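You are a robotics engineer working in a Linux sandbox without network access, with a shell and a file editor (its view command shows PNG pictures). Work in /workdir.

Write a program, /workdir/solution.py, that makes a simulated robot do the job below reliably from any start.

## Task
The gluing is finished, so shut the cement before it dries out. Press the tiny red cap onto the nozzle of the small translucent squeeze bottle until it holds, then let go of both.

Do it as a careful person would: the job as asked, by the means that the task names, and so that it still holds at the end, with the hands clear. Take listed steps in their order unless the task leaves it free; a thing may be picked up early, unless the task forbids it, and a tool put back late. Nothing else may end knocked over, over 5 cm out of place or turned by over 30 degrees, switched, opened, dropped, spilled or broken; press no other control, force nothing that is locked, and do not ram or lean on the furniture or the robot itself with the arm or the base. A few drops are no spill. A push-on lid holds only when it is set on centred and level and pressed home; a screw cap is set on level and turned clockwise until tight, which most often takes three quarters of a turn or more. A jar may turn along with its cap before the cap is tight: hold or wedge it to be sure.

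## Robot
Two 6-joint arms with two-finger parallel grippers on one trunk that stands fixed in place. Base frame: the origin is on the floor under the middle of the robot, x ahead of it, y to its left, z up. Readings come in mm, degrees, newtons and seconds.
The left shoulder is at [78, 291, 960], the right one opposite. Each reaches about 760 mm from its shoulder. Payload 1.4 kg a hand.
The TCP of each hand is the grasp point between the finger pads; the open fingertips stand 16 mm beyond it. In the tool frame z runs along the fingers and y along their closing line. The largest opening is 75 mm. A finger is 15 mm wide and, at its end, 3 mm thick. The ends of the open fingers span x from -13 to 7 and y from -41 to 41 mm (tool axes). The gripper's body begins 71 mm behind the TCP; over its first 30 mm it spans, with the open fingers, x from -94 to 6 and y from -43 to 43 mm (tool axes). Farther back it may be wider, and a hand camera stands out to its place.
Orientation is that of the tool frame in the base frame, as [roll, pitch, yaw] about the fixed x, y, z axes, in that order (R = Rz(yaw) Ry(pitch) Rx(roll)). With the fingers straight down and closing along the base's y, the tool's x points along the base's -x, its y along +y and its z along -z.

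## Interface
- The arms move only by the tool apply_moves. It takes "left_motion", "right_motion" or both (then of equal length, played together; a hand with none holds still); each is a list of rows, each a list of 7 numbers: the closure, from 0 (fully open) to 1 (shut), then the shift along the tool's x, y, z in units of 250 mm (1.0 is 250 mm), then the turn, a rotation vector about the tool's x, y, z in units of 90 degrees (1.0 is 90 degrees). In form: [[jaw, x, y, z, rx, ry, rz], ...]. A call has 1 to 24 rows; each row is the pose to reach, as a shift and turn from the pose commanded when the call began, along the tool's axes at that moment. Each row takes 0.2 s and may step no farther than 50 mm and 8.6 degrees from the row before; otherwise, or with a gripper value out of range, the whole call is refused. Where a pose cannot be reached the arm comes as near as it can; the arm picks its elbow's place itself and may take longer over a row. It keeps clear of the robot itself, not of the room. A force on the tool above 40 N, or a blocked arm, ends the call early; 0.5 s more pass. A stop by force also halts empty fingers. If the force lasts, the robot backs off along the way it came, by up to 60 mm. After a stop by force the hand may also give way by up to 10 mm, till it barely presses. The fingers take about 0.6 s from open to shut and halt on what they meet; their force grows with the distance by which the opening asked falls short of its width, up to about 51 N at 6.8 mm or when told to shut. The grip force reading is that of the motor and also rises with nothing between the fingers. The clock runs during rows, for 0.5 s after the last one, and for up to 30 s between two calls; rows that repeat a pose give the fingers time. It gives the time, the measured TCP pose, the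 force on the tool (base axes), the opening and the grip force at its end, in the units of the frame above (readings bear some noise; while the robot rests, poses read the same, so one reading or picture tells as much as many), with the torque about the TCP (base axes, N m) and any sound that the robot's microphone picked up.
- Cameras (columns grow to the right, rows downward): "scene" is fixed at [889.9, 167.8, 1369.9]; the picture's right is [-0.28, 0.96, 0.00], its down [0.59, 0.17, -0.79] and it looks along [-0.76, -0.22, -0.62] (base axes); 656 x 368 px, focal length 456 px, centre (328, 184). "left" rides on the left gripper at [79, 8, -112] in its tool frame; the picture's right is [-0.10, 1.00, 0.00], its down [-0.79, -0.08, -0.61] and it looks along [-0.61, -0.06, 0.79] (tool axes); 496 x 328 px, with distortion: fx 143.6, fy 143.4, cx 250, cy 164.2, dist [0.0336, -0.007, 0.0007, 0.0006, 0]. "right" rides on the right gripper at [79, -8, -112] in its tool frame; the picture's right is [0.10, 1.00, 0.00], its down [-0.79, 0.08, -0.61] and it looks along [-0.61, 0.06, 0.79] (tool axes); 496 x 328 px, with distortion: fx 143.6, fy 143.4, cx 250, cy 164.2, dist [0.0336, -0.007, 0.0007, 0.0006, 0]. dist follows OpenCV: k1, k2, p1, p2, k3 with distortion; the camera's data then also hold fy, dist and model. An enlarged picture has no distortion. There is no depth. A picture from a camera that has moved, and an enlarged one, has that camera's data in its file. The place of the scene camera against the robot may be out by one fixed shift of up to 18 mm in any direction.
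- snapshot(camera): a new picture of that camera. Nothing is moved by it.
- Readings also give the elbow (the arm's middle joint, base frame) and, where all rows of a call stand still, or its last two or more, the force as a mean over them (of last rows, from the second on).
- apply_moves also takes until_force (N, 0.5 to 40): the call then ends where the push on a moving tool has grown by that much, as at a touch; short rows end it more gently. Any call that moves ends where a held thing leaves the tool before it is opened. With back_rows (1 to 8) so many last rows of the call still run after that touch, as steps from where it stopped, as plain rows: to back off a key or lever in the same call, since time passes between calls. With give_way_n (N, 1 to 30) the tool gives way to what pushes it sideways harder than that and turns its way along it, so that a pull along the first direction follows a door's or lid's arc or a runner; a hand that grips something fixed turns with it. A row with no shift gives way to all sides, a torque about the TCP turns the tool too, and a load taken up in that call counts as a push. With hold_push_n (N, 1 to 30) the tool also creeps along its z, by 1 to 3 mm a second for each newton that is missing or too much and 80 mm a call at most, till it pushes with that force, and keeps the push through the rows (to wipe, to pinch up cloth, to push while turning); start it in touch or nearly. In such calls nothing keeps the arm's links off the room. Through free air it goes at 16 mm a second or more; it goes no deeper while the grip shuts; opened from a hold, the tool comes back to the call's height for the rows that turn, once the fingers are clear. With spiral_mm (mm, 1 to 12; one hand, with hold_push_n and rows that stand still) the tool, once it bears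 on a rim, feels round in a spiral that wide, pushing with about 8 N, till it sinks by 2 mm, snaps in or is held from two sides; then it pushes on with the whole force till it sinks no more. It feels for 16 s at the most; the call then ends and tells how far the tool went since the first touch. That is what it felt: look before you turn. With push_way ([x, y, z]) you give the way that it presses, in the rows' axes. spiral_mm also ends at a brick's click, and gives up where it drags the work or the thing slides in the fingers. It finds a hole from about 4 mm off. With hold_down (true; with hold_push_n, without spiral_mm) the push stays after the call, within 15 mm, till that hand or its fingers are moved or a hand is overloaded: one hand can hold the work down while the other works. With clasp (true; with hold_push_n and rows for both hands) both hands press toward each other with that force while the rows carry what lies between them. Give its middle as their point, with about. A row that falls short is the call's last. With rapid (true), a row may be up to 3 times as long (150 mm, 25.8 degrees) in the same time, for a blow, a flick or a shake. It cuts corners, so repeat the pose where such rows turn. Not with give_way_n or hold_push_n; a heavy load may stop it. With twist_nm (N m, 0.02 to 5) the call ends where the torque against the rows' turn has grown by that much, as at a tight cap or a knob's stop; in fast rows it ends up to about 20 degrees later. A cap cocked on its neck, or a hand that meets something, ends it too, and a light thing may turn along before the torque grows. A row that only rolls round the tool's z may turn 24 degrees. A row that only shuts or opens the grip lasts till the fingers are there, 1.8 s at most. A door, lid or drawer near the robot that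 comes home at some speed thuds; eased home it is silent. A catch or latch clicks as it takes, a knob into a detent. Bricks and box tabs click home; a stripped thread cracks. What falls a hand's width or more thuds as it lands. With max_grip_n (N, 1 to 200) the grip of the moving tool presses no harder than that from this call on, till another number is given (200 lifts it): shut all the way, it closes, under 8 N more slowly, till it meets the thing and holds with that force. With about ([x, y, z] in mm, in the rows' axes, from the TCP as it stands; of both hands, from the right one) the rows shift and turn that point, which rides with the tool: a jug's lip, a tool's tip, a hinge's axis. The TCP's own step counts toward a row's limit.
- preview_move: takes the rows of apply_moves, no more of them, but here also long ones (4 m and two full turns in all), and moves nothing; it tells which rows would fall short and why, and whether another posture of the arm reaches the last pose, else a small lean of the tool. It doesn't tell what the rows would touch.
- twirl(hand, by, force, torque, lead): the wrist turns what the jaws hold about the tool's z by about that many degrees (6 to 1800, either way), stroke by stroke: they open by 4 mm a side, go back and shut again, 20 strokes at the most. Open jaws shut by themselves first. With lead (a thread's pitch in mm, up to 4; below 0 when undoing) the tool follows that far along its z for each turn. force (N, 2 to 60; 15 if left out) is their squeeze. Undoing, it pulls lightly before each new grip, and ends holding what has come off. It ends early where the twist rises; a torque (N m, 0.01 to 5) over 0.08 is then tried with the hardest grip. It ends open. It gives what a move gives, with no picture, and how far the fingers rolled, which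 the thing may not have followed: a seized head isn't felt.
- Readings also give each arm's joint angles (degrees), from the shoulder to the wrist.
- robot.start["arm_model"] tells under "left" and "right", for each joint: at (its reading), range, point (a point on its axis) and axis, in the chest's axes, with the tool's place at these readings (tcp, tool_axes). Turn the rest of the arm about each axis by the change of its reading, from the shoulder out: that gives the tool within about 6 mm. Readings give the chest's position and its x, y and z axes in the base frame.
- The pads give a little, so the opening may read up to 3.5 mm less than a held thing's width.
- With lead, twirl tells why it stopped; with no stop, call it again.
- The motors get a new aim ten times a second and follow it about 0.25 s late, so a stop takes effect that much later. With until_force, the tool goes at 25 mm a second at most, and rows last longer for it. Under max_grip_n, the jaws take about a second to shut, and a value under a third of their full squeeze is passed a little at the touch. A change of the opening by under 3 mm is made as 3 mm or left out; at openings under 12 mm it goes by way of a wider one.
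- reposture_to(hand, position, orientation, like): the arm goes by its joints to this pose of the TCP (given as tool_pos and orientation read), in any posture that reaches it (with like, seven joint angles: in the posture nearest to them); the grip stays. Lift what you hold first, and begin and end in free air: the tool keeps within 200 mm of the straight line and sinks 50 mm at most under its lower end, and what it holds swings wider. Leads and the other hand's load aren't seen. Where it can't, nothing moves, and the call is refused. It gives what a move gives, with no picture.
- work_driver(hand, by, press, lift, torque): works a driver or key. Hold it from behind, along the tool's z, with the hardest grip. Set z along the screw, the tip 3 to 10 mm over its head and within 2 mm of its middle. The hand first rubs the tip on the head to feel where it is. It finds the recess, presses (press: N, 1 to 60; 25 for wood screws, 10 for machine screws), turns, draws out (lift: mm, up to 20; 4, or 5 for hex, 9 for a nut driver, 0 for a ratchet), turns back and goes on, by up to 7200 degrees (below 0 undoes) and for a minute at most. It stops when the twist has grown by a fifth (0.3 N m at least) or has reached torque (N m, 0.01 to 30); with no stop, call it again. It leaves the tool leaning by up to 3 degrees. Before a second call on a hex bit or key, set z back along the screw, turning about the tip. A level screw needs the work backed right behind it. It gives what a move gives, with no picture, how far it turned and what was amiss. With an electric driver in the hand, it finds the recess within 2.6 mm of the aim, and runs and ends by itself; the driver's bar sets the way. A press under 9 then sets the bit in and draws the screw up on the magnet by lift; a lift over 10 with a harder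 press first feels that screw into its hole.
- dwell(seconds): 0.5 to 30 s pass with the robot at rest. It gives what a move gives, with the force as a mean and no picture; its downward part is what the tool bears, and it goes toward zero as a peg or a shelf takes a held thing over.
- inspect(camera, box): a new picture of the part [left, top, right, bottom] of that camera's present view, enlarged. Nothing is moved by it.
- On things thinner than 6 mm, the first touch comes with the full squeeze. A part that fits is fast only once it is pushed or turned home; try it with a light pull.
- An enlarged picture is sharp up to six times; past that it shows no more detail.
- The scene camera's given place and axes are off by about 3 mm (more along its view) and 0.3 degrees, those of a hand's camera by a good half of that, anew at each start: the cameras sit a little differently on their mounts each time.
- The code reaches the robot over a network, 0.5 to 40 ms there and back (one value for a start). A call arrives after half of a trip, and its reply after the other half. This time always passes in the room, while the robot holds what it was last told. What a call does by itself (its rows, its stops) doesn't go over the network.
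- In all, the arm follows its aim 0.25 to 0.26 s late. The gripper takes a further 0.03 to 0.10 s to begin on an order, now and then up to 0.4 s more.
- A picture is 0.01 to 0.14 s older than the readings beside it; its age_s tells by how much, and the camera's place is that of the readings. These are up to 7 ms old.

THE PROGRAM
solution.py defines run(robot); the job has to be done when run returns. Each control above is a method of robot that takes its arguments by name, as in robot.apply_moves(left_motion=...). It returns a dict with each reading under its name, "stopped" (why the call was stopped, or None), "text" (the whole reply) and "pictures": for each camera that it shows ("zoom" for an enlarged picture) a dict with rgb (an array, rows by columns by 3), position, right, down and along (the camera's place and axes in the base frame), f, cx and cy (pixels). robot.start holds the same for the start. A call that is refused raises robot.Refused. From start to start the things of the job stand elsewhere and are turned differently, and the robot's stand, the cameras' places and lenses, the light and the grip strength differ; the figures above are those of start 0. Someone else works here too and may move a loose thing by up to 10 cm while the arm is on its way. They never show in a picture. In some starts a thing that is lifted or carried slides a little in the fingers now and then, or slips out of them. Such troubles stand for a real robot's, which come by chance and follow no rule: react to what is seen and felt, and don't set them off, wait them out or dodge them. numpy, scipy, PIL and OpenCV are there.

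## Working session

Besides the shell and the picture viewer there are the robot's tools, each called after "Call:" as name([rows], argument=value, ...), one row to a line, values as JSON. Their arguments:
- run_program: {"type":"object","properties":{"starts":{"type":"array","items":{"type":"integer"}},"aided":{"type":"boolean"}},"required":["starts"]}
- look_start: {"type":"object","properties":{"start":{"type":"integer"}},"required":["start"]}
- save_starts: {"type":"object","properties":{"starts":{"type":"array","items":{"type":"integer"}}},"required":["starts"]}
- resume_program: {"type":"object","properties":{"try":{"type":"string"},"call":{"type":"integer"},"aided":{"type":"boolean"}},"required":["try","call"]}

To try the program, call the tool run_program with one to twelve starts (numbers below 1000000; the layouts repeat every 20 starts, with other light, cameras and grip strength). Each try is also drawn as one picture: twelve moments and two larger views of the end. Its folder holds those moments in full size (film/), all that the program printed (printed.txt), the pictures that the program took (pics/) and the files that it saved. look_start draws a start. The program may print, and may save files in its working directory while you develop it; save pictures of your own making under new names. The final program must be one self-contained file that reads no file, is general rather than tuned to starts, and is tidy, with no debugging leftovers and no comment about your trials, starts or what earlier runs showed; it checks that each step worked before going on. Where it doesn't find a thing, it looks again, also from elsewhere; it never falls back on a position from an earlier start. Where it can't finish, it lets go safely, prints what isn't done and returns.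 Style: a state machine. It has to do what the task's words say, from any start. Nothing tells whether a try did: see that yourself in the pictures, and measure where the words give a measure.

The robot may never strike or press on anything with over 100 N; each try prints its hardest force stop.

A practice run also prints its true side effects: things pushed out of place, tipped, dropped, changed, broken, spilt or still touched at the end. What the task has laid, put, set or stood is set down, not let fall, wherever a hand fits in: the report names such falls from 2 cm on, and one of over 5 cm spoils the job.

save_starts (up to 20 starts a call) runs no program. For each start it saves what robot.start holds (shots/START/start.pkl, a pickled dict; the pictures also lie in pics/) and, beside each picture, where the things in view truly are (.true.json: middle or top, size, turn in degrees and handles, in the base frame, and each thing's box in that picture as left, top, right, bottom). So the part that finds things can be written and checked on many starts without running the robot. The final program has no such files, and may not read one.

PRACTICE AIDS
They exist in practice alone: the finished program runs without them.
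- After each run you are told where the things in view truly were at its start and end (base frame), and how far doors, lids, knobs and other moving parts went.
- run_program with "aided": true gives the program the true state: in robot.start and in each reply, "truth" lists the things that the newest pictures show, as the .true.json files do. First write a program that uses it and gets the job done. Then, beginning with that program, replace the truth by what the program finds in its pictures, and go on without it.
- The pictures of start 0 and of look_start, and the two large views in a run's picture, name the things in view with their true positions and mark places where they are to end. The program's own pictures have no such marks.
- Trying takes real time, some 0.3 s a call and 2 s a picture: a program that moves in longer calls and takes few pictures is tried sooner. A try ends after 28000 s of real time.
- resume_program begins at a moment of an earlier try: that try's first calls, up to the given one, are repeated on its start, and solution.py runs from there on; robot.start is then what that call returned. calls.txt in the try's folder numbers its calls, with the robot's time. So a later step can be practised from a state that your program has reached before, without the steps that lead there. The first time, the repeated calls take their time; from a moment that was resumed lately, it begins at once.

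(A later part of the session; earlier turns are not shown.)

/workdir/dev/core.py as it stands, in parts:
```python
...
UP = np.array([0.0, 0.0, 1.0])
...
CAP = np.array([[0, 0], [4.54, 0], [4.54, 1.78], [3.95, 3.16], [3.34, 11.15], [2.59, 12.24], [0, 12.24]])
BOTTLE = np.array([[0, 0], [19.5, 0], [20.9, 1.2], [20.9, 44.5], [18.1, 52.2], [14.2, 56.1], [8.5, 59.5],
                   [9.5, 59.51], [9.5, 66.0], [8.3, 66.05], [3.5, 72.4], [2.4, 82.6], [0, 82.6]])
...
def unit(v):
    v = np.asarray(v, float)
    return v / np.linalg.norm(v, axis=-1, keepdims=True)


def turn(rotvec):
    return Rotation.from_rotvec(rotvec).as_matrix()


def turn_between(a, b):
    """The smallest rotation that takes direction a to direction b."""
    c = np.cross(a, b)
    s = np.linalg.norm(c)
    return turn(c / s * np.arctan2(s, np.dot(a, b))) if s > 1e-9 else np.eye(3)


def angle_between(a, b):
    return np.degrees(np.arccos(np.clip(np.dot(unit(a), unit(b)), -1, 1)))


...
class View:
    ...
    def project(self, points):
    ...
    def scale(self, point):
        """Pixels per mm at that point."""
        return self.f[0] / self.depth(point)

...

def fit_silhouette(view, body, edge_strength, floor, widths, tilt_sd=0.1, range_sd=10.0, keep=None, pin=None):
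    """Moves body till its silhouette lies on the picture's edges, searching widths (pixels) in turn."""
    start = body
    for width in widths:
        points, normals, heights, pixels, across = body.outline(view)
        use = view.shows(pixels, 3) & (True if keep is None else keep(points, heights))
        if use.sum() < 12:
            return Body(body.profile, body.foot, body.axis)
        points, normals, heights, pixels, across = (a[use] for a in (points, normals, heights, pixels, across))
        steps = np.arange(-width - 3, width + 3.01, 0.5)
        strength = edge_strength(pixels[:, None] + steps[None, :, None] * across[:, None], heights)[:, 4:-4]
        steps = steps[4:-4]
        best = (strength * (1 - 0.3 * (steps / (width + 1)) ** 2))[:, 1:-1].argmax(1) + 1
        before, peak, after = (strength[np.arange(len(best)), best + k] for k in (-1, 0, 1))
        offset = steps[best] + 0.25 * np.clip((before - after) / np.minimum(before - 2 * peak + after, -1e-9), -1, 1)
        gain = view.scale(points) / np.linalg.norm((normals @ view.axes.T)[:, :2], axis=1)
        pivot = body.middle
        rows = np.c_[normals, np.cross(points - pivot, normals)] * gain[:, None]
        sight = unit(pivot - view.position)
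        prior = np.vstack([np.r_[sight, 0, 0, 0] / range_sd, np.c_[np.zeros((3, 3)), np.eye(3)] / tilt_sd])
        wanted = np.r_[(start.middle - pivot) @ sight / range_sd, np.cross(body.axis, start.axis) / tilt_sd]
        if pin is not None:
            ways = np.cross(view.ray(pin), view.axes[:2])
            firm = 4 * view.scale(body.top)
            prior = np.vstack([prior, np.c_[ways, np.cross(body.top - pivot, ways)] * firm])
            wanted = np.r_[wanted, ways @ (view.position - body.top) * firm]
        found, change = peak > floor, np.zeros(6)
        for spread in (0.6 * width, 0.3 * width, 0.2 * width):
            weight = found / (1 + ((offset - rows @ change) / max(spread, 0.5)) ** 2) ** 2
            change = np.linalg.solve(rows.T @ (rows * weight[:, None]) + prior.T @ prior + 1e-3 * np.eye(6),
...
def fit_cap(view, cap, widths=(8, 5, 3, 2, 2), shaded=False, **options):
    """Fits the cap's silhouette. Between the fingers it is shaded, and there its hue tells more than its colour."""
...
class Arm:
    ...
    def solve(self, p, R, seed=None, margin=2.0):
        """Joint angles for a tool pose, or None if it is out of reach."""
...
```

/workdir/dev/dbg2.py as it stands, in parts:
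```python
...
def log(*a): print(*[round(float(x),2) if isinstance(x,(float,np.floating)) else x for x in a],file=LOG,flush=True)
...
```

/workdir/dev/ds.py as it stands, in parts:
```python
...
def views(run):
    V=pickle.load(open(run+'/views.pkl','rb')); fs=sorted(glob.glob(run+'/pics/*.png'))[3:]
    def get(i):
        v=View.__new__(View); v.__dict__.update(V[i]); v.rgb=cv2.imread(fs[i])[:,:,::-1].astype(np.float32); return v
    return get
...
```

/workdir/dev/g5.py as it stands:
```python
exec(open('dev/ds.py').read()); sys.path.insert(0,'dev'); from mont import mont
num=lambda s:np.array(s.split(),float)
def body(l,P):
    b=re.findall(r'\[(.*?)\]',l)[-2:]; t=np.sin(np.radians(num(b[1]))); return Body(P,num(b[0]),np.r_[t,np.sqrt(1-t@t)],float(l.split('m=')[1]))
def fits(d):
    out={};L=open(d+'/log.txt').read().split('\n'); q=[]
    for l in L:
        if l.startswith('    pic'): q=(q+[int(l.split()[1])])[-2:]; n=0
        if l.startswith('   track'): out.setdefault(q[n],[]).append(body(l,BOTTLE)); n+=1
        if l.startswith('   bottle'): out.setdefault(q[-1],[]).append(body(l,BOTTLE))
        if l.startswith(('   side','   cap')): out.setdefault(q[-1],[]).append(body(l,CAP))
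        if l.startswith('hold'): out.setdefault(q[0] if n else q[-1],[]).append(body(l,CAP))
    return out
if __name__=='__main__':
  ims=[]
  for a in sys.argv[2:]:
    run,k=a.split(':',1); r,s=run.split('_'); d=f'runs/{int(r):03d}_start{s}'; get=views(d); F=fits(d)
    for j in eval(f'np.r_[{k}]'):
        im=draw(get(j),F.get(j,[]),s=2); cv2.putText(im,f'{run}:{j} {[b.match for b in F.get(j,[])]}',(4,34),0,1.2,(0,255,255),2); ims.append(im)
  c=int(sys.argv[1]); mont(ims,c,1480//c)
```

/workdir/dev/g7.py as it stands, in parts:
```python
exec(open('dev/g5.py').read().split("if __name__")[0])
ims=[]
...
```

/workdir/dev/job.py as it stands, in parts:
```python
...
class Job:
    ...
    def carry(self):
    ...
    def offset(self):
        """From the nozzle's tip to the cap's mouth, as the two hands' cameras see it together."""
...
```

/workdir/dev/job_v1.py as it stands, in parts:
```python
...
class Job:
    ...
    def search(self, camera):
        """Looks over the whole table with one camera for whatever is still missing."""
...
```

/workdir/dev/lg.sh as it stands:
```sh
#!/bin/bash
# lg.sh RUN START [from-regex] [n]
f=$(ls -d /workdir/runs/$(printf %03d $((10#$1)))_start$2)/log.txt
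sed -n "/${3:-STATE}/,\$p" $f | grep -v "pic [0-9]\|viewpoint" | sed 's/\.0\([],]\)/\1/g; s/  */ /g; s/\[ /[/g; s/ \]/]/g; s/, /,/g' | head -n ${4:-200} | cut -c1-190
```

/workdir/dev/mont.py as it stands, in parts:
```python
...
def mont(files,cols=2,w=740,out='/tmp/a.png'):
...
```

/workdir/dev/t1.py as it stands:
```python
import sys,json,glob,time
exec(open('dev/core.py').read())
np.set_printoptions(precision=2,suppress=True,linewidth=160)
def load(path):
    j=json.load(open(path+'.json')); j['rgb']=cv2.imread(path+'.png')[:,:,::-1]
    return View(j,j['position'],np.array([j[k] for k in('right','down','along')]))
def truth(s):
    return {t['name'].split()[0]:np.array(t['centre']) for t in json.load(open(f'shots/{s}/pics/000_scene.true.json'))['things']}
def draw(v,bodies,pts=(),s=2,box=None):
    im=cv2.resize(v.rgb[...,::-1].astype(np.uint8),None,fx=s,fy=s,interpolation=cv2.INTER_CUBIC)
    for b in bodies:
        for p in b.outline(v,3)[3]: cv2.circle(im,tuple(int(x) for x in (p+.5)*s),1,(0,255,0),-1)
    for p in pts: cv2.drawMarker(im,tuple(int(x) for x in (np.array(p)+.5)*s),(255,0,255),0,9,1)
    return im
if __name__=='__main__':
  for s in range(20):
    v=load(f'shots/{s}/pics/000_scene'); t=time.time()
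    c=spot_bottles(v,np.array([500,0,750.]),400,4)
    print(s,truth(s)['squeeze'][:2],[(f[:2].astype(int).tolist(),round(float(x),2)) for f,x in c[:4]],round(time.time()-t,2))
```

View /tmp/a.png

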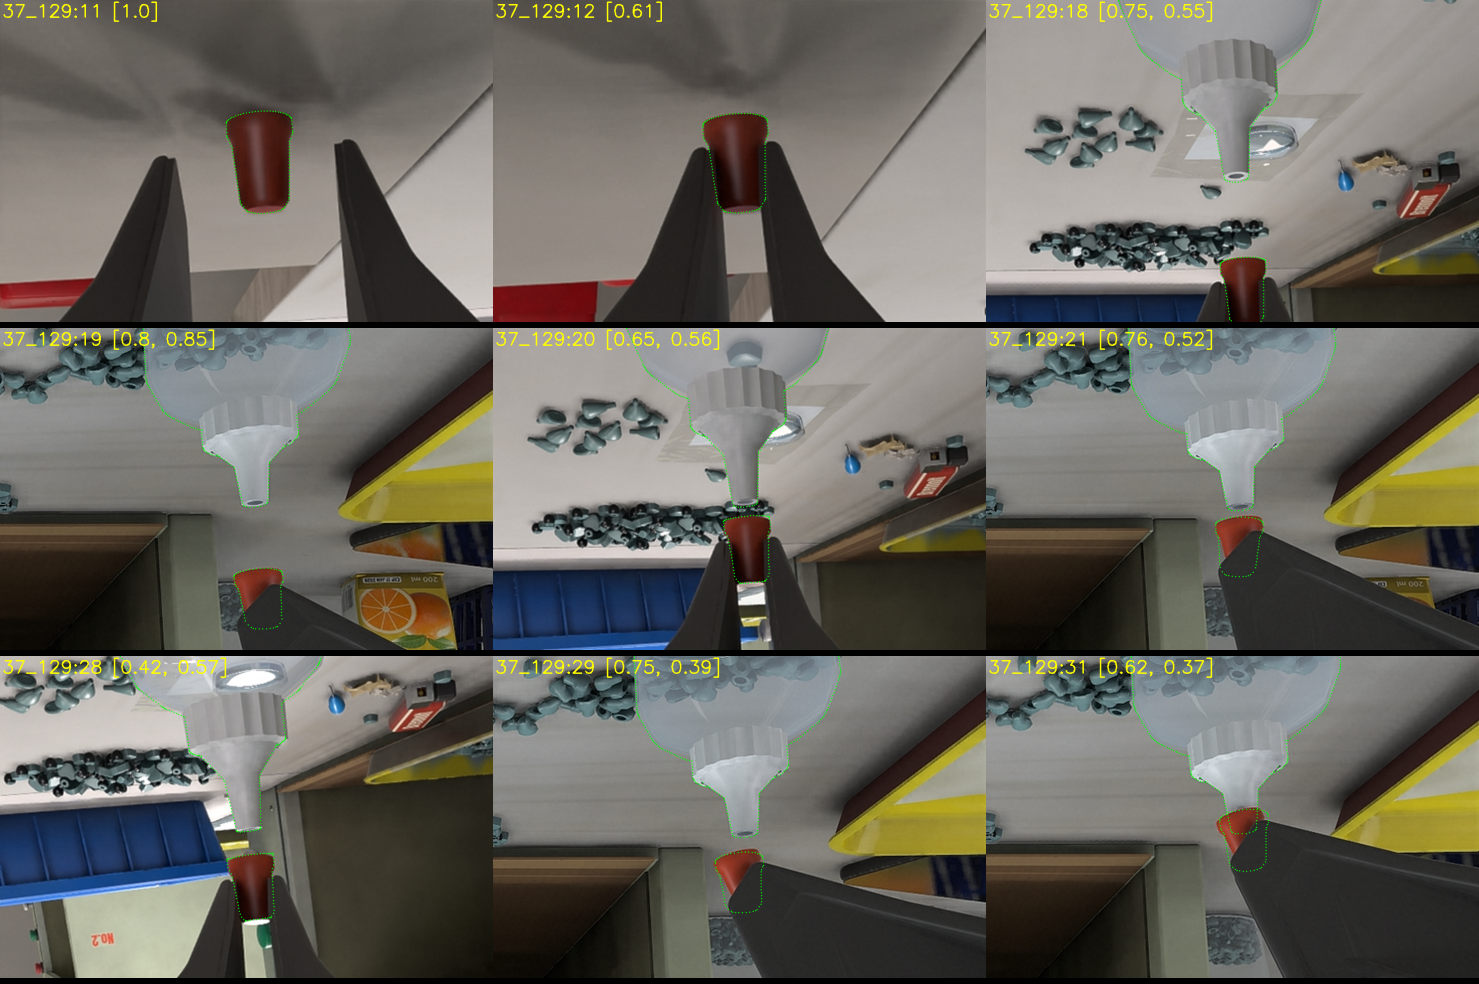

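```bash
cd /workdir
dev/lg.sh 37 128 "t=189.5" 100 | grep -v "track\|bore\|side " | cut -c1-150 | head -70; cat dev/ds.py; python3 - <<'E'
import glob,re
for f in sorted(glob.glob('/workdir/runs/03[03457]_*/log.txt')):
    T=open(f).read()
    m=re.search(r'STATE carry.*?gap=([\d.]+)',T,re.S); pl=re.search(r'plan.*',T).group(0)
    h=re.search(r'hold (\[.*?\]) (\[.*?\])',T)
    print(f[14:27],pl[5:].split()[-1 if '037' in f else 3][:3],m.group(1),h.group(1),h.group(2))
E
```

```text
 > left t=189.5 p=[630.2 47.3 893.1] F=[-0.1 0.8 0.7] gap=21.7 gf=0.1 squ[640,30,791]t0 red[640,30,834]t0 
 cap left [639.33 21.04 841.05] tilt[-0.84 2.01] m=1.00
 bottle scene 0.67 [637.13 27.6 750.33] tilt[-0.31 -0.43] m=0.81
STATE grasp
 > left t=191.8 p=[635.8 25.2 904.5] F=[-7.8 4.3 -0.7] gap=21.7 gf=0.1 squ[640,30,791]t0 
 cap left [638.35 19.74 840.45] tilt[-0.93 2.5] m=1.00
 > left t=195.1 p=[633.7 21.9 875.2] F=[-2.1 1.2 1.1] gap=21.7 gf=0.0 squ[640,30,791]t0 red[640,30,834]t0 
 cap left [637.73 23.62 840.18] tilt[-2.82 3.46] m=1.00
grasp [-3.88 4.46 -16.85] [-1.18 1.15 -2.56]
 > left t=198.3 p=[632.9 26.2 859.3] F=[3.9 -1.1 1.3] gap=21.7 gf=0.2 squ[640,30,791]t0 red[640,30,834]t0 
 cap left [637.03 24.47 840.28] tilt[-3.77 4.18] m=0.99
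grasp [-2.49 0.85 -0.87] [-2.32 1.94 -3.5]
 > left t=201.1 p=[629.3 27.9 853.4] F=[1.9 -1. -0.6] gap=21.7 gf=0.0 squ[640,30,791]t0 red[640,30,834]t0 
 cap left [637.3 24.62 840.73] tilt[-4.16 4.22] m=1.00
grasp [1.76 0.73 5.52] [-0.05 1.53 2.02]
 > left t=203.6 p=[630.9 27.6 862.9] F=[-8.8 3.8 -0.3] gap=21.7 gf=0.1 squ[640,30,791]t0 red[640,30,834]t0 
 cap left [636.68 24.23 839.89] tilt[-3.43 4.24] m=1.00
grasp [-0.34 0.1 -4.87] [-0.84 1.98 -5.34]
 > left t=206.4 p=[631.5 28.2 859.4] F=[-12.9 6.3 -0.6] gap=21.7 gf=0.1 squ[640,30,791]t0 red[640,30,834]t0 
 cap left [637.12 25.37 839.82] tilt[-3.22 3.88] m=1.00
grasp [-0.6 0.43 -1.42] [-1.92 1.1 -3.67]
 > left t=209.0 p=[630.5 29.5 855.3] F=[-4.5 1.8 -0.6] gap=21.7 gf=0.1 squ[640,30,791]t0 red[640,30,834]t0 
 cap left [637.16 25.46 840.34] tilt[-3.69 4.14] m=1.00
grasp [0.8 -0.44 3.2] [-0.65 0.91 0.07]
 > left t=211.5 p=[631.5 29.3 860.5] F=[-14.1 5.9 -0.6] gap=21.7 gf=0.1 squ[640,30,791]t0 red[640,30,834]t0 
 cap left [637.55 25.16 840.46] tilt[-3.52 4.15] m=1.00
grasp [0.32 -0.64 -1.86] [-1.23 0.96 -3.72]
 > left t=214.1 p=[631.8 27.3 859.6] F=[-2.9 1.7 0.6] gap=21.7 gf=0.0 squ[640,30,791]t0 red[640,30,834]t0 
 cap left [636.94 24.01 840.31] tilt[-3.71 4.23] m=1.00
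grasp [-0.92 -0.23 -1.14] [-1.42 2.52 -4.12]
 > left t=215.7 p=[631.9 27.4 859.6] F=[-3.3 1.6 0.3] gap=6.4 gf=34.7 squ[640,30,792]t0 red[640,31,834]t1 
 > left t=217.2 p=[628.5 28.3 873.2] F=[-2.9 1.2 -2.3] gap=6.4 gf=34.9 squ[640,30,791]t0 red[636,32,847]t1 
hold [9.55 0.19 17.64] [-0.22 0.48 -0.07] 0.24 [633.47 25.62 853.95] tilt[-2.17 3.45] m=0.67
STATE carry
pose tilt 0 lean 41.35
 > left t=218.4 p=[628.4 29.3 876.1] F=[-1.5 0.8 -2.3] gap=6.4 gf=34.6 squ[640,30,791]t0 red[636,33,849]t1 
 > left t=220.3 p=[624.8 33.3 906.5] F=[-5.9 4.2 -1.] gap=6.4 gf=34.6 squ[640,30,791]t0 red[632,39,881]t4 
hold [9.54 0.18 17.71] [-0.01 -0.01 0.07] 0.52 [629.29 31.42 886.98] tilt[-0.68 0.27] m=0.69
 bottle left 0.79 [644.2 14.91 762.45] tilt[-1.36 2.83] m=0.90
pose tilt 0 lean 45.63
 > left t=223.0 p=[634. 23.6 889.] F=[-3.5 2.6 -0.3] gap=6.4 gf=34.6 squ[640,30,791]t0 red[642,28,863]t1 
 bottle left 0.83 [642.43 16.06 763.96] tilt[-3.45 4.07] m=0.85
STATE watch
VIEW 23 85 38 45 31.21 105.4
VIEW 23 100 28 58 32.75 106.6
 > right t=226.5 p=[508. -212.8 972.1] F=[-4.9 -1.7 -1.3] gap=0.0 gf=37.9 squ[640,30,791]t0 red[642,28,863]t1 
 > right t=229.9 p=[678.9 -75.3 928.8] F=[-6.6 -2.6 -1.2] gap=0.0 gf=37.6 squ[640,30,791]t0 red[642,28,863]t1 
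 bottle right 0.54 [651.68 23.07 766.3] tilt[-5.37 3.07] m=0.57
STATE align
pose tilt 0 lean 46.78
 > left t=233.9 p=[632.3 25.1 881.7] F=[-4.9 2.6 -0.6] gap=6.4 gf=34.6 squ[640,30,791]t0 red[640,27,856]t1 
 bottle left 0.83 [642.82 18.78 763.77] tilt[-3.52 4.1] m=0.89
hold [9.58 0.22 17.78] [0.04 0.04 0.07] 0.91 [637.89 21.84 862.57] tilt[-3.24 4.83] m=0.73
 offset [0.39 -3.49 16.38] misfit [-0.01 -0.29 -0.01 0.28]
align [0.39 -3.49 16.38] [-1.63 -2.56] 0.91 [-1.48 1.22 -3.44]
 > left t=237.2 p=[631.3 27.5 870.3] F=[-3.2 1. 0.3] gap=6.4 gf=35.0 squ[640,30,791]t0 red[640,29,845]t1 
hold [9.51 0.18 17.83] [-0.06 -0.04 0.05] 1.0 [636.95 24.1 851.2] tilt[-4.07 4.46] m=0.68
 offset [-0.09 -0.9 5.41] misfit [-0.01 -0.13 -0.01 0.13]
align [-0.09 -0.9 5.41] [-0.66 -0.65] 0.27 [-0.39 2.13 -3.4]
 > left t=240.1 p=[632. 28.2 871.4] F=[-1.9 1. 0.9] gap=6.2 gf=33.7 squ[640,30,791]t0 red[640,30,846]t2 
hold [9.45 0.15 17.89] [-0.06 -0.04 0.06] 1.4 [637.67 24.7 852.29] tilt[-3.78 5.89] m=0.74
 offset [0.07 -0.61 6.59] misfit [-0.01 -0.2 -0.01 0.2]
align [0.07 -0.61 6.59] [-0.67 -0.27] 1.65 [-0.96 1.59 -4.89]
STATE insert
 > left t=243.7 p=[633.2 27.3 860.4] F=[-7.6 3.4 1.7] gap=6.2 gf=33.9 squ[641,30,792]t1 red[641,29,836]t1 
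hold [9.36 0.11 18.] [-0.09 -0.04 0.11] 1.05 [638.92 23.73 841.26] tilt[-4.34 6.55] m=0.77
 offset [0.16 -0.27 -4.06] misfit [-0.01 -0.29 -0.01 0.29]
insert [0.16 -0.27 -4.06]
STATE press
 > left t=249.2 p=[632.7 28.2 859.4] F=[-2.5 0.5 2.3] gap=6.2 gf=34.1 squ[641,30,792]t0 red[641,30,834]t1 ['heard: snap'] 
# data set of hand-camera zooms that show the whole bottle, with the true foot
import pickle,re,glob,os
exec(open('dev/t1.py').read().split("if __name__")[0])
def views(run):
    V=pickle.load(open(run+'/views.pkl','rb')); fs=sorted(glob.glob(run+'/pics/*.png'))[3:]
    def get(i):
        v=View.__new__(View); v.__dict__.update(V[i]); v.rgb=cv2.imread(fs[i])[:,:,::-1].astype(np.float32); return v
    return get
def bottleset(pat):
    out=[]
    for run in sorted(glob.glob(pat)):
        if not os.path.exists(run+'/views.pkl'): continue
        get=views(run); L=open(run+'/log.txt').read().split('\n'); foot=None; pic=None; done=set()
        for l in L:
            m=re.search(r'squ\[(.*?)\]',l)
            if m: foot=np.array(eval(m.group(1)),float); foot[2]=750; break
        for l in L:
            m=re.search(r'squ\[(.*?)\]',l)
            if m: foot=np.array(eval(m.group(1)),float); foot[2]=750
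            if l.startswith('    pic'): pic=int(l.split()[1])
            if l.startswith('   bottle') and pic not in done and foot is not None:
                done.add(pic); out.append((f"{os.path.basename(run)[1:].replace('start','')}:{pic}",l.split()[1],get(pic),foot))
    return outTraceback (most recent call last):
  File "<stdin>", line 6, in <module>
IndexError: list index out of range
```

```bash
cd /workdir && python3 - <<'E'
import glob,re
for f in sorted(glob.glob('/workdir/runs/03[03457]_*/log.txt')):
    T=open(f).read()
    m=re.search(r'STATE carry.*?gap=([\d.]+)',T,re.S); pl=re.findall(r'-?[\d.]+',re.search(r'\nplan.*',T).group(0))
    h=re.search(r'hold (\[.*?\]) (\[.*?\])',T)
    print(f[14:27].replace('start',''),pl[-1] if '037' in f else pl[3],m.group(1),*[re.sub(' +',' ',g) for g in h.groups()],end=' | ')
E
python3 - <<'E'
import pickle
s=pickle.load(open('/workdir/shots/0/start.pkl','rb'))
import json,glob
print(open(glob.glob('/workdir/shots/0/pics/*scene.true.json')[0]).read()[:1200])
E
```

```text
030_19/l 34. 7.2 [ 5.54 -0.02 16.79] [-1.84 -0.1 -1.16] | 030_60/l 34. 6.8 [ 7.9 -0.03 18.12] [-0.29 -0.22 -0.4 ] | 030_61/l 34. 6.5 [ 6.95 -0. 18.88] [-0.3 -0.61 -0.2 ] | 030_62/l 34. 6.7 [ 5.74 -0.16 17.02] [-1.18 -0.52 -0.55] | 030_63/l 52. 6.9 [ 8.56 -0.21 17.47] [ 0.67 0.85 -0.03] | 030_66/l 34. 7.0 [ 6.81 -0.35 17.64] [-0.3 -1.05 -0.39] | 030_67/l 34. 6.6 [ 7.91 -0.04 17.76] [ 0.72 -0.11 0.14] | 030_68/l 49. 6.7 [ 9.36 -0.35 16.94] [-0.2 1.01 -0.46] | 030_71/l 34. 6.5 [ 6.04 -0.19 17.9 ] [-1.09 -0.62 -0.51] | 030_74/l 34. 6.2 [ 7.75 -0.13 18.51] [0.02 0.11 0.01] | 030_76/l 38. 6.9 [ 7.67 -0.03 18.17] [-0.37 -0.8 -0.37] | 030_9/lo 52. 6.8 [ 8.85 -0.1 16.34] [ 0.08 0.1 -0.45] | 033_80/l 34. 7.0 [ 7.19 -0.02 17.81] [-0.03 0.18 -0.14] | 033_81/l 34.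 7.0 [ 6.19 -0.22 16.37] [-1.24 -0.12 -1.05] | 033_82/l 34. 7.0 [ 7.16 -0.3 17.03] [-0.52 0.11 0.01] | 033_83/l 52. 7.5 [ 7.41 0. 15.58] [-0.85 -0.98 -1.12] | 033_84/l 34. 7.3 [ 5.46 -0.19 15.44] [-2.98 -0.34 -1.99] | 033_85/l 34. 7.0 [ 6.82 -0.21 17.69] [-0.62 0.05 -0.66] | 033_86/l 34. 7.1 [ 7.37 -0.04 16.04] [-1.17 -1.29 -0.58] | 033_87/l 34. 7.2 [ 6.89 -0.11 16.91] [-1.85 -0.83 -1.23] | 033_88/l 52. 7.2 [ 7.48 -0.25 16.52] [-0.63 -0.67 -0.6 ] | 033_89/l 46. 6.6 [ 7.84 0.19 16.8 ] [ 0.06 -0.23 -0.11] | 033_90/l 34. 7.0 [ 5.96 -0.07 16.93] [-1.06 -0.98 -0.41] | 033_91/l 34. 6.6 [ 7.26 0.21 17.17] [-1.46 -0.51 -0.74] | 034_109/ 46. 7.8 [ 6.01 0.14 15.54] [-3.13 -0.95 -2.33] | 034_113/ 22. 7.5 [ 6.41 -0.13 16.17] [-1.43 0.13 -1.28] | 034_117/ 34. 6.5 [ 7.31 -0.25 17.38] [-1.03 0.49 -0.94] | 034_118/ 34. 7.0 [ 6.99 -0.09 16.75] [-0.59 -1.44 -0.32] | 034_92/l 34. 6.3 [ 7.49 -0.12 19.03] [-0.03 -0.13 0.07] | 034_93/l 22. 6.4 [ 8.13 -0.18 18.01] [-0.36 -0.8 -0.03] | 034_94/l 34. 6.5 [ 7.5 -0.21 18.04] [-0.24 -1.57 -0. ] | 034_95/l 34. 6.3 [ 5.99 -0.25 17.95] [ 0.01 0.33 -0.1 ] | 034_96/l 38. 6.1 [ 9.87 -0.3 19.45] [ 0.76 -1.36 1.5 ] | 034_97/l 34. 6.7 [ 7.4 -0.05 17.63] [-0.39 -0.61 -0.13] | 034_98/l 34. 7.3 [ 6.26 -0.22 17.87] [-0.85 0.52 -0.84] | 034_99/l 34. 6.8 [ 7.03 -0.02 17.69] [-0.2 -0.34 -0.39] | 035_200/ 34. 7.0 [ 7.98 0.06 16.71] [-0.46 -1.07 -0.36] | 035_201/ 34. 6.5 [ 6.48 -0.01 17.16] [-1.65 -0.81 -0.66] | 035_202/ 34. 6.4 [ 6.23 -0.13 18.64] [-0.81 0.36 -0.18] | 035_203/ 52. 6.2 [10.4 0.02 18.32] [ 1.03 -0.58 0.28] | 035_204/ 34. 6.8 [ 8.33 -0.03 17.81] [-0.21 -0. -0.29] | 035_205/ 34. 6.8 [ 5.91 -0.15 16.61] [-1.37 -0.17 -0.93] | 035_206/ 34. 6.8 [ 6.96 -0.32 17.48] [-1.52 -0.01 -0.55] | 035_207/ 34. 6.6 [ 7.36 0.01 16.9 ] [-1.24 -0.24 -0.6 ] | 035_208/ 49. 6.9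 [ 8.96 0.12 17.25] [-0.49 -0.01 -0.32] | 035_209/ 46. 6.5 [ 7.58 0.12 17.3 ] [-1.49 0.12 -1.28] | 035_210/ 34. 6.6 [ 7.76 -0.3 18.29] [-0.29 -1.7 0.07] | 035_212/ 34. 6.9 [ 5.58 -0.27 18.15] [-1.34 -0.02 -0.95] | 037_120/ 34. 6.6 [ 7.54 -0.3 17.44] [-1.02 -0.23 -0.44] | 037_121/ 34. 7.0 [ 7.71 -0.08 17.6 ] [-0.4 -0.29 -0.32] | 037_128/ 52. 6.6 [ 6.59 -0.42 16.63] [-1.35 -2.01 -1.09] | 037_129/ 49. 6.5 [ 7.65 0.03 18.28] [-0.3 -0.85 -0.49] | 037_132/ 34. 6.8 [ 6.97 -0.03 17.61] [ 0.29 -0.77 0.15] | 037_139/ 34. 6.7 [ 6.86 -0.33 18.59] [-0.1 -0.83 0.05] | {"time_s": 0.0, "things": [{"name": "squeeze bottle of plastic cement", "centre": [337.0, 43.0, 791.0], "size": [42.0, 42.0, 83.0], "yaw": 175.0, "tilt": 0, "foot_top_z": [750.0, 833.0], "box": [343, 223, 367, 266]}, {"name": "square yellow-rimmed tray", "centre": [469.0, 346.0, 760.0], "size": [255.0, 260.0, 20.0], "yaw": -42.0, "tilt": 0, "foot_top_z": [750.0, 770.0], "box": [418, 269, 655, 368]}, {"name": "red cap of the cement bottle", "centre": [573.0, -49.0, 756.0], "size": [9.0, 9.0, 12.0], "yaw": -45.0, "tilt": 0, "foot_top_z": [750.0, 762.0], "box": [251, 353, 257, 362]}]}
```

```bash
cd /workdir && cat > dev/p1.py <<'E'
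# data set of offset() calls: worker view, side view, bottles, held cap, side cap, true tilt
exec(open('dev/g5.py').read().split("if __name__")[0])
def offsets(pat):
    out=[]
    for d in sorted(glob.glob(pat)):
        get=views(d); q=[]; tr=[]; tilt=None; st=''
        for l in open(d+'/log.txt').read().split('\n'):
            m=re.search(r'red\[.*?\]t(\d+)',l)
            if l.startswith('  > '): tilt=int(m.group(1)) if m else None
            if l.startswith('STATE'): st=l[6:]
            if l.startswith('    pic'): q=(q+[int(l.split()[1])])[-2:]
            if l.startswith('   track'): tr=(tr+[body(l,BOTTLE)])[-2:]
            if l.startswith('hold'): held=body(l,CAP)
            if l.startswith('   side'): out.append(dict(name=d[6:].replace('_start','_')+f':{q[1]}',get=get,q=q,bottles=tr,held=held,side=body(l,CAP),tilt=tilt,state=st))
    return out
if __name__=='__main__':
    D=offsets('runs/03[0347]_*'); print(len(D)); ims=[]; seen=set()
    for e in D:
        if e['state']!='align' or e['name'].split(':')[0] in seen or np.linalg.norm(e['side'].foot-e['bottles'][1].top)>9: continue
        seen.add(e['name'].split(':')[0]); v=e['get'](e['q'][1]); c=v.project(e['side'].middle).astype(int); h=int(12*v.scale(e['side'].middle))
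        im=cv2.getRectSubPix(v.rgb[:,:,::-1].astype(np.uint8),(2*h,2*h),tuple(map(float,c))); im=cv2.resize(im,(185,185),interpolation=cv2.INTER_CUBIC)[::-1,::-1].copy()
        cv2.putText(im,f"{e['name']} t{e['tilt']}",(2,12),0,0.45,(0,255,255),1); ims.append(im)
    mont(ims,8,185)
E
python3 dev/p1.py
```

```text
189
```

View /tmp/a.png

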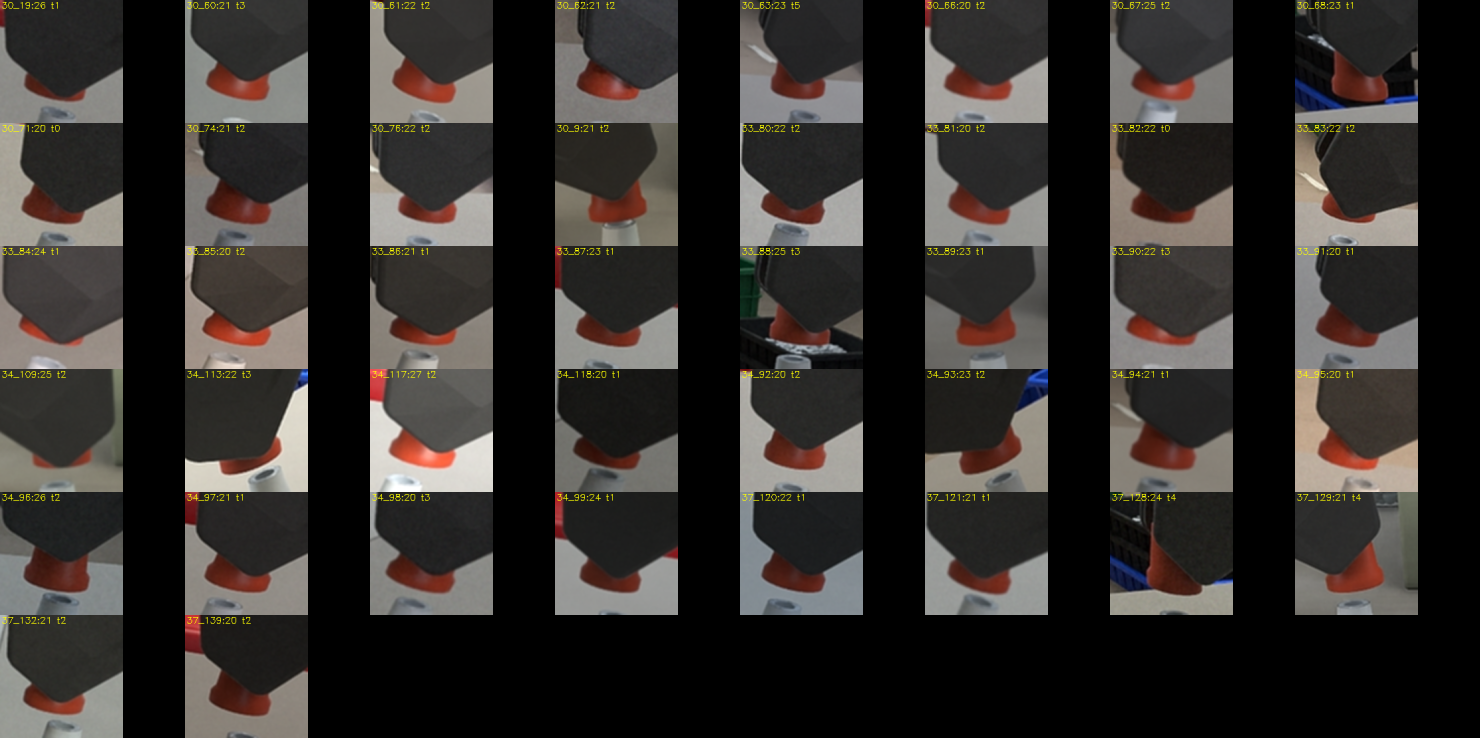

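```bash
cd /workdir && cp dev/core.py dev/core_v3.py && cp dev/job.py dev/job_v3.py && python3 - <<'E'
s=open('dev/core.py').read()
old=s[s.index('def fit_silhouette'):s.index('    start = body\n')]
new='''def fit_silhouette(view, body, edge_strength, floor, widths, roll_sd=0.1, pitch_sd=0.1, range_sd=10.0, keep=None, pin=None):
    """Moves body till its silhouette lies on the picture's edges, searching widths (pixels) in turn.

    The sd's tell how far it may roll in the picture, pitch toward the camera (radians) and shift along the sight (mm)."""
'''
s=s.replace(old,new)
s=s.replace('''        prior = np.vstack([np.r_[sight, 0, 0, 0] / range_sd, np.c_[np.zeros((3, 3)), np.eye(3)] / tilt_sd])
        wanted = np.r_[(start.middle - pivot) @ sight / range_sd, np.cross(body.axis, start.axis) / tilt_sd]
''','''        aside = unit(np.cross(body.axis, sight))
        turns = np.array([np.cross(aside, body.axis) / roll_sd, aside / pitch_sd, body.axis * 100])
        prior = np.vstack([np.r_[sight, 0, 0, 0] / range_sd, np.c_[np.zeros((3, 3)), turns]])
        wanted = np.r_[(start.middle - pivot) @ sight / range_sd, turns @ np.cross(body.axis, start.axis)]
''')
open('dev/core.py','w').write(s)
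E
head -20 dev/t1.py; cat > dev/p2.py <<'E'
exec(open('dev/p1.py').read().split("if __name__")[0])
D=[e for e in offsets('runs/03[0347]_*') if e['tilt'] is not None]
for e in D: e['v']=[e['get'](i) for i in e['q']]
def total(e,top,widths,sd,shaded=False):
    v0,v1=e['v']; b0,b1=e['bottles']
    f=fit_cap(v1,e['side'],widths,shaded=shaded,roll_sd=sd,pitch_sd=0.001,range_sd=0.1,keep=lambda p,h:h<top)
    rows=[];vals=[]
    for v,b,c in ((v0,b0,e['held']),(v1,b1,f)):
        L=turn_between(b.axis,UP); a=unit(np.cross(UP,L@(c.foot-v.position))); rows.append(a[:2]); vals.append(a@L@c.axis)
    t=np.degrees(np.linalg.solve(rows,vals)); return np.linalg.norm(t),f.match,np.degrees(vals)
T=np.array([e['tilt'] for e in D]); old=np.array([angle_between(e['held'].axis,e['bottles'][0].axis) for e in D])
print('old',np.std(old-T),np.percentile(abs(old-T),[50,90,100]))
for top in (1.9,3.2,7):
  for widths in ((3,2,2),(5,3,2,2)):
    for sd in (0.05,0.15):
        R=[total(e,top,widths,sd) for e in D]; r=np.array([x[0] for x in R]); d=r-T
        print(top,widths,sd,'mean',d.mean().round(2),'sd',d.std().round(2),np.percentile(abs(d),[50,90,97,100]),'match',np.percentile([x[1] for x in R],[0,5,50]),[(D[i]['name'],T[i],round(r[i],1)) for i in np.argsort(-abs(d))[:3]])
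E
python3 dev/p2.py
```

```text
import sys,json,glob,time
exec(open('dev/core.py').read())
np.set_printoptions(precision=2,suppress=True,linewidth=160)
def load(path):
    j=json.load(open(path+'.json')); j['rgb']=cv2.imread(path+'.png')[:,:,::-1]
    return View(j,j['position'],np.array([j[k] for k in('right','down','along')]))
def truth(s):
    return {t['name'].split()[0]:np.array(t['centre']) for t in json.load(open(f'shots/{s}/pics/000_scene.true.json'))['things']}
def draw(v,bodies,pts=(),s=2,box=None):
    im=cv2.resize(v.rgb[...,::-1].astype(np.uint8),None,fx=s,fy=s,interpolation=cv2.INTER_CUBIC)
    for b in bodies:
        for p in b.outline(v,3)[3]: cv2.circle(im,tuple(int(x) for x in (p+.5)*s),1,(0,255,0),-1)
    for p in pts: cv2.drawMarker(im,tuple(int(x) for x in (np.array(p)+.5)*s),(255,0,255),0,9,1)
    return im
if __name__=='__main__':
  for s in range(20):
    v=load(f'shots/{s}/pics/000_scene'); t=time.time()
    c=spot_bottles(v,np.array([500,0,750.]),400,4)
    print(s,truth(s)['squeeze'][:2],[(f[:2].astype(int).tolist(),round(float(x),2)) for f,x in c[:4]],round(time.time()-t,2))Traceback (most recent call last):
  File "/workdir/dev/p2.py", line 1, in <module>
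    exec(open('dev/p1.py').read().split("if __name__")[0])
    ~~~~^^^^^^^^^^^^^^^^^^^^^^^^^^^^^^^^^^^^^^^^^^^^^^^^^^
  File "<string>", line 2
    exec(open('dev/g5.py').read().split("
                                        ^
SyntaxError: unterminated string literal (detected at line 2)
```

```bash
cd /workdir && sed -i '1s/.*/exec(open("dev\/p1.py").read().rsplit("if __name__",1)[0])/' dev/p2.py && python3 dev/p2.py
```

```text
old 3.788521155485701 [ 0.86  3.64 38.13]
1.9 (3, 2, 2) 0.05 mean -0.81 sd 3.5 [ 0.55  1.76  9.5  38.06] match [0.   0.72 1.  ] [('37_129:35', np.int64(41), np.float64(2.9)), ('37_129:27', np.int64(14), np.float64(1.9)), ('37_129:29', np.int64(14), np.float64(1.9))]
1.9 (3, 2, 2) 0.15 mean -0.19 sd 2.68 [ 0.47  1.35  1.85 35.11] match [0.   0.85 1.  ] [('37_129:35', np.int64(41), np.float64(5.9)), ('33_81:24', np.int64(5), np.float64(1.1)), ('33_81:26', np.int64(5), np.float64(2.0))]
1.9 (5, 3, 2, 2) 0.05 mean -0.81 sd 3.49 [ 0.56  1.78  8.97 38.03] match [0.   0.75 1.  ] [('37_129:35', np.int64(41), np.float64(3.0)), ('37_129:27', np.int64(14), np.float64(1.8)), ('37_129:29', np.int64(14), np.float64(2.0))]
1.9 (5, 3, 2, 2) 0.15 mean -0.17 sd 2.63 [ 0.46  1.35  1.8  34.38] match [0.   0.85 1.  ] [('37_129:35', np.int64(41), np.float64(6.6)), ('33_81:24', np.int64(5), np.float64(1.1)), ('33_81:26', np.int64(5), np.float64(2.1))]
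3.2 (3, 2, 2) 0.05 mean -0.81 sd 3.49 [ 0.55  1.76  9.31 37.84] match [0.  0.7 1. ] [('37_129:35', np.int64(41), np.float64(3.2)), ('37_129:27', np.int64(14), np.float64(1.6)), ('37_129:29', np.int64(14), np.float64(1.9))]
3.2 (3, 2, 2) 0.15 mean -0.19 sd 2.69 [ 0.46  1.34  1.78 35.22] match [0.   0.77 1.  ] [('37_129:35', np.int64(41), np.float64(5.8)), ('33_81:24', np.int64(5), np.float64(1.1)), ('33_81:26', np.int64(5), np.float64(2.2))]
3.2 (5, 3, 2, 2) 0.05 mean -0.81 sd 3.48 [ 0.55  1.74  8.79 37.87] match [0.   0.71 1.  ] [('37_129:35', np.int64(41), np.float64(3.1)), ('37_129:27', np.int64(14), np.float64(1.9)), ('37_129:29', np.int64(14), np.float64(2.1))]
3.2 (5, 3, 2, 2) 0.15 mean -0.17 sd 2.68 [ 0.46  1.38  1.78 35.11] match [0.   0.77 1.  ] [('37_129:35', np.int64(41), np.float64(5.9)), ('33_81:24', np.int64(5), np.float64(1.2)), ('33_81:26', np.int64(5), np.float64(2.2))]
7 (3, 2, 2) 0.05 mean -0.78 sd 3.36 [ 0.48  1.91  6.46 37.86] match [0.   0.56 0.78] [('37_129:35', np.int64(41), np.float64(3.1)), ('37_129:27', np.int64(14), np.float64(1.7)), ('37_129:29', np.int64(14), np.float64(2.1))]
7 (3, 2, 2) 0.15 mean -0.28 sd 2.58 [ 0.46  1.28  1.62 33.8 ] match [0.   0.63 0.79] [('37_129:35', np.int64(41), np.float64(7.2)), ('33_81:26', np.int64(5), np.float64(0.6)), ('33_81:24', np.int64(5), np.float64(0.8))]
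7 (5, 3, 2, 2) 0.05 mean -0.66 sd 3.09 [ 0.47  1.9   5.07 37.86] match [0.   0.61 0.78] [('37_129:35', np.int64(41), np.float64(3.1)), ('37_129:27', np.int64(14), np.float64(5.8)), ('37_129:29', np.int64(14), np.float64(6.4))]
7 (5, 3, 2, 2) 0.15 mean -0.25 sd 2.51 [ 0.44  1.27  1.65 32.86] match [0.   0.63 0.79] [('37_129:35', np.int64(41), np.float64(8.1)), ('33_81:26', np.int64(5), np.float64(0.6)), ('37_120:26', np.int64(0), np.float64(2.4))]
```

```bash
cd /workdir && python3 - <<'E'
import glob,re,numpy as np,collections
rows=[];P=collections.Counter()
for f in sorted(glob.glob('runs/03[03457]_*/log.txt')):
    T=open(f).read(); first=None
    for l in T.split('\n'):
        if l.startswith('STATE'): st=l[6:]
        if l.startswith('   bottle'):
            w=l.split(); foot=np.array(re.search(r'\[(.*?)\]',l).group(1).split(),float); m=float(l.split('m=')[1])
            if first is None: first=foot
            rows.append((f[5:18],st,'scene' if w[1]=='scene' else 'hand',float(w[2]),m,np.linalg.norm((foot-first)[:2])))
    P[[l.split()[1] for l in T.split('\n') if l.startswith('press')][-1]]+=1
print(P)
for cam in('scene','hand'):
  for st in sorted({r[1] for r in rows}):
    a=np.array([r[3:] for r in rows if r[2]==cam and r[1]==st and r[5]<45])
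    if len(a): print(cam,st,len(a),np.percentile(a[:,0],[0,5,50]).round(2),np.percentile(a[:,1],[0,5,50]).round(2))
print([r[:5] for r in rows if r[5]>=45])
E
grep -h -B1 -A6 "^   cap" runs/035_start200/log.txt | head -0; for f in runs/03[03457]_*/log.txt; do grep -h "^   cap" $f | sed 's/.*cap \([a-z]*\).*m=/\1 /'; done | sort | uniq -c | sort -k3 -n | head -12
```

```text
Counter({'7': 29, '10': 24, '22': 1})
scene approach 46 [0.67 0.77 0.88] [0.75 0.81 0.9 ]
scene survey 57 [0.81 0.84 0.89] [0.85 0.86 0.91]
hand align 59 [0.73 0.78 0.87] [0.81 0.83 0.91]
hand carry 112 [0.53 0.73 0.86] [0.57 0.84 0.92]
hand verify 54 [0.69 0.73 0.77] [0.77 0.83 0.89]
hand watch 79 [0.44 0.68 0.8 ] [0.57 0.86 0.95]
hand withdraw 3 [0.73 0.75 0.89] [0.93 0.93 0.95]
[('030_start19/l', 'approach', 'scene', 0.24, 0.28), ('030_start19/l', 'approach', 'scene', 0.32, 0.43), ('030_start19/l', 'approach', 'scene', 0.22, 0.47), ('030_start61/l', 'approach', 'scene', 0.46, 0.46), ('030_start61/l', 'approach', 'scene', 0.34, 0.45), ('030_start61/l', 'approach', 'scene', 0.31, 0.28), ('030_start67/l', 'approach', 'scene', 0.32, 0.26), ('030_start67/l', 'approach', 'scene', 0.19, 0.43), ('030_start67/l', 'approach', 'scene', 0.28, 0.29), ('033_start84/l', 'approach', 'scene', 0.38, 0.47), ('033_start84/l', 'approach', 'scene', 0.27, 0.3), ('033_start84/l', 'approach', 'scene', 0.5, 0.4), ('033_start87/l', 'approach', 'scene', 0.34, 0.26), ('033_start87/l', 'approach', 'scene', 0.33, 0.33), ('033_start87/l', 'approach', 'scene', 0.4, 0.54), ('034_start117/', 'approach', 'scene', 0.35, 0.43), ('034_start117/', 'approach', 'scene', 0.33, 0.3), ('034_start117/', 'approach', 'scene', 0.38, 0.45), ('034_start99/l', 'approach', 'scene', 0.23, 0.41), ('034_start99/l', 'approach', 'scene', 0.32, 0.41), ('034_start99/l',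 'approach', 'scene', 0.19, 0.36), ('035_start201/', 'approach', 'scene', 0.21, 0.28), ('035_start201/', 'approach', 'scene', 0.3, 0.44), ('035_start201/', 'approach', 'scene', 0.2, 0.3), ('035_start206/', 'approach', 'scene', 0.34, 0.37), ('035_start206/', 'approach', 'scene', 0.3, 0.5), ('035_start206/', 'approach', 'scene', 0.35, 0.32), ('035_start207/', 'approach', 'scene', 0.24, 0.42), ('035_start207/', 'approach', 'scene', 0.32, 0.54), ('035_start207/', 'approach', 'scene', 0.34, 0.28), ('035_start210/', 'approach', 'scene', 0.15, 0.39), ('035_start210/', 'approach', 'scene', 0.3, 0.46), ('035_start210/', 'approach', 'scene', 0.21, 0.41)]
      1 left 0.70
      2 right 0.79
      1 right 0.80
      1 right 0.83
      2 left 0.84
      3 right 0.85
      1 left 0.86
      2 right 0.86
      1 left 0.87
      3 right 0.87
      1 left 0.88
      4 right 0.88
```

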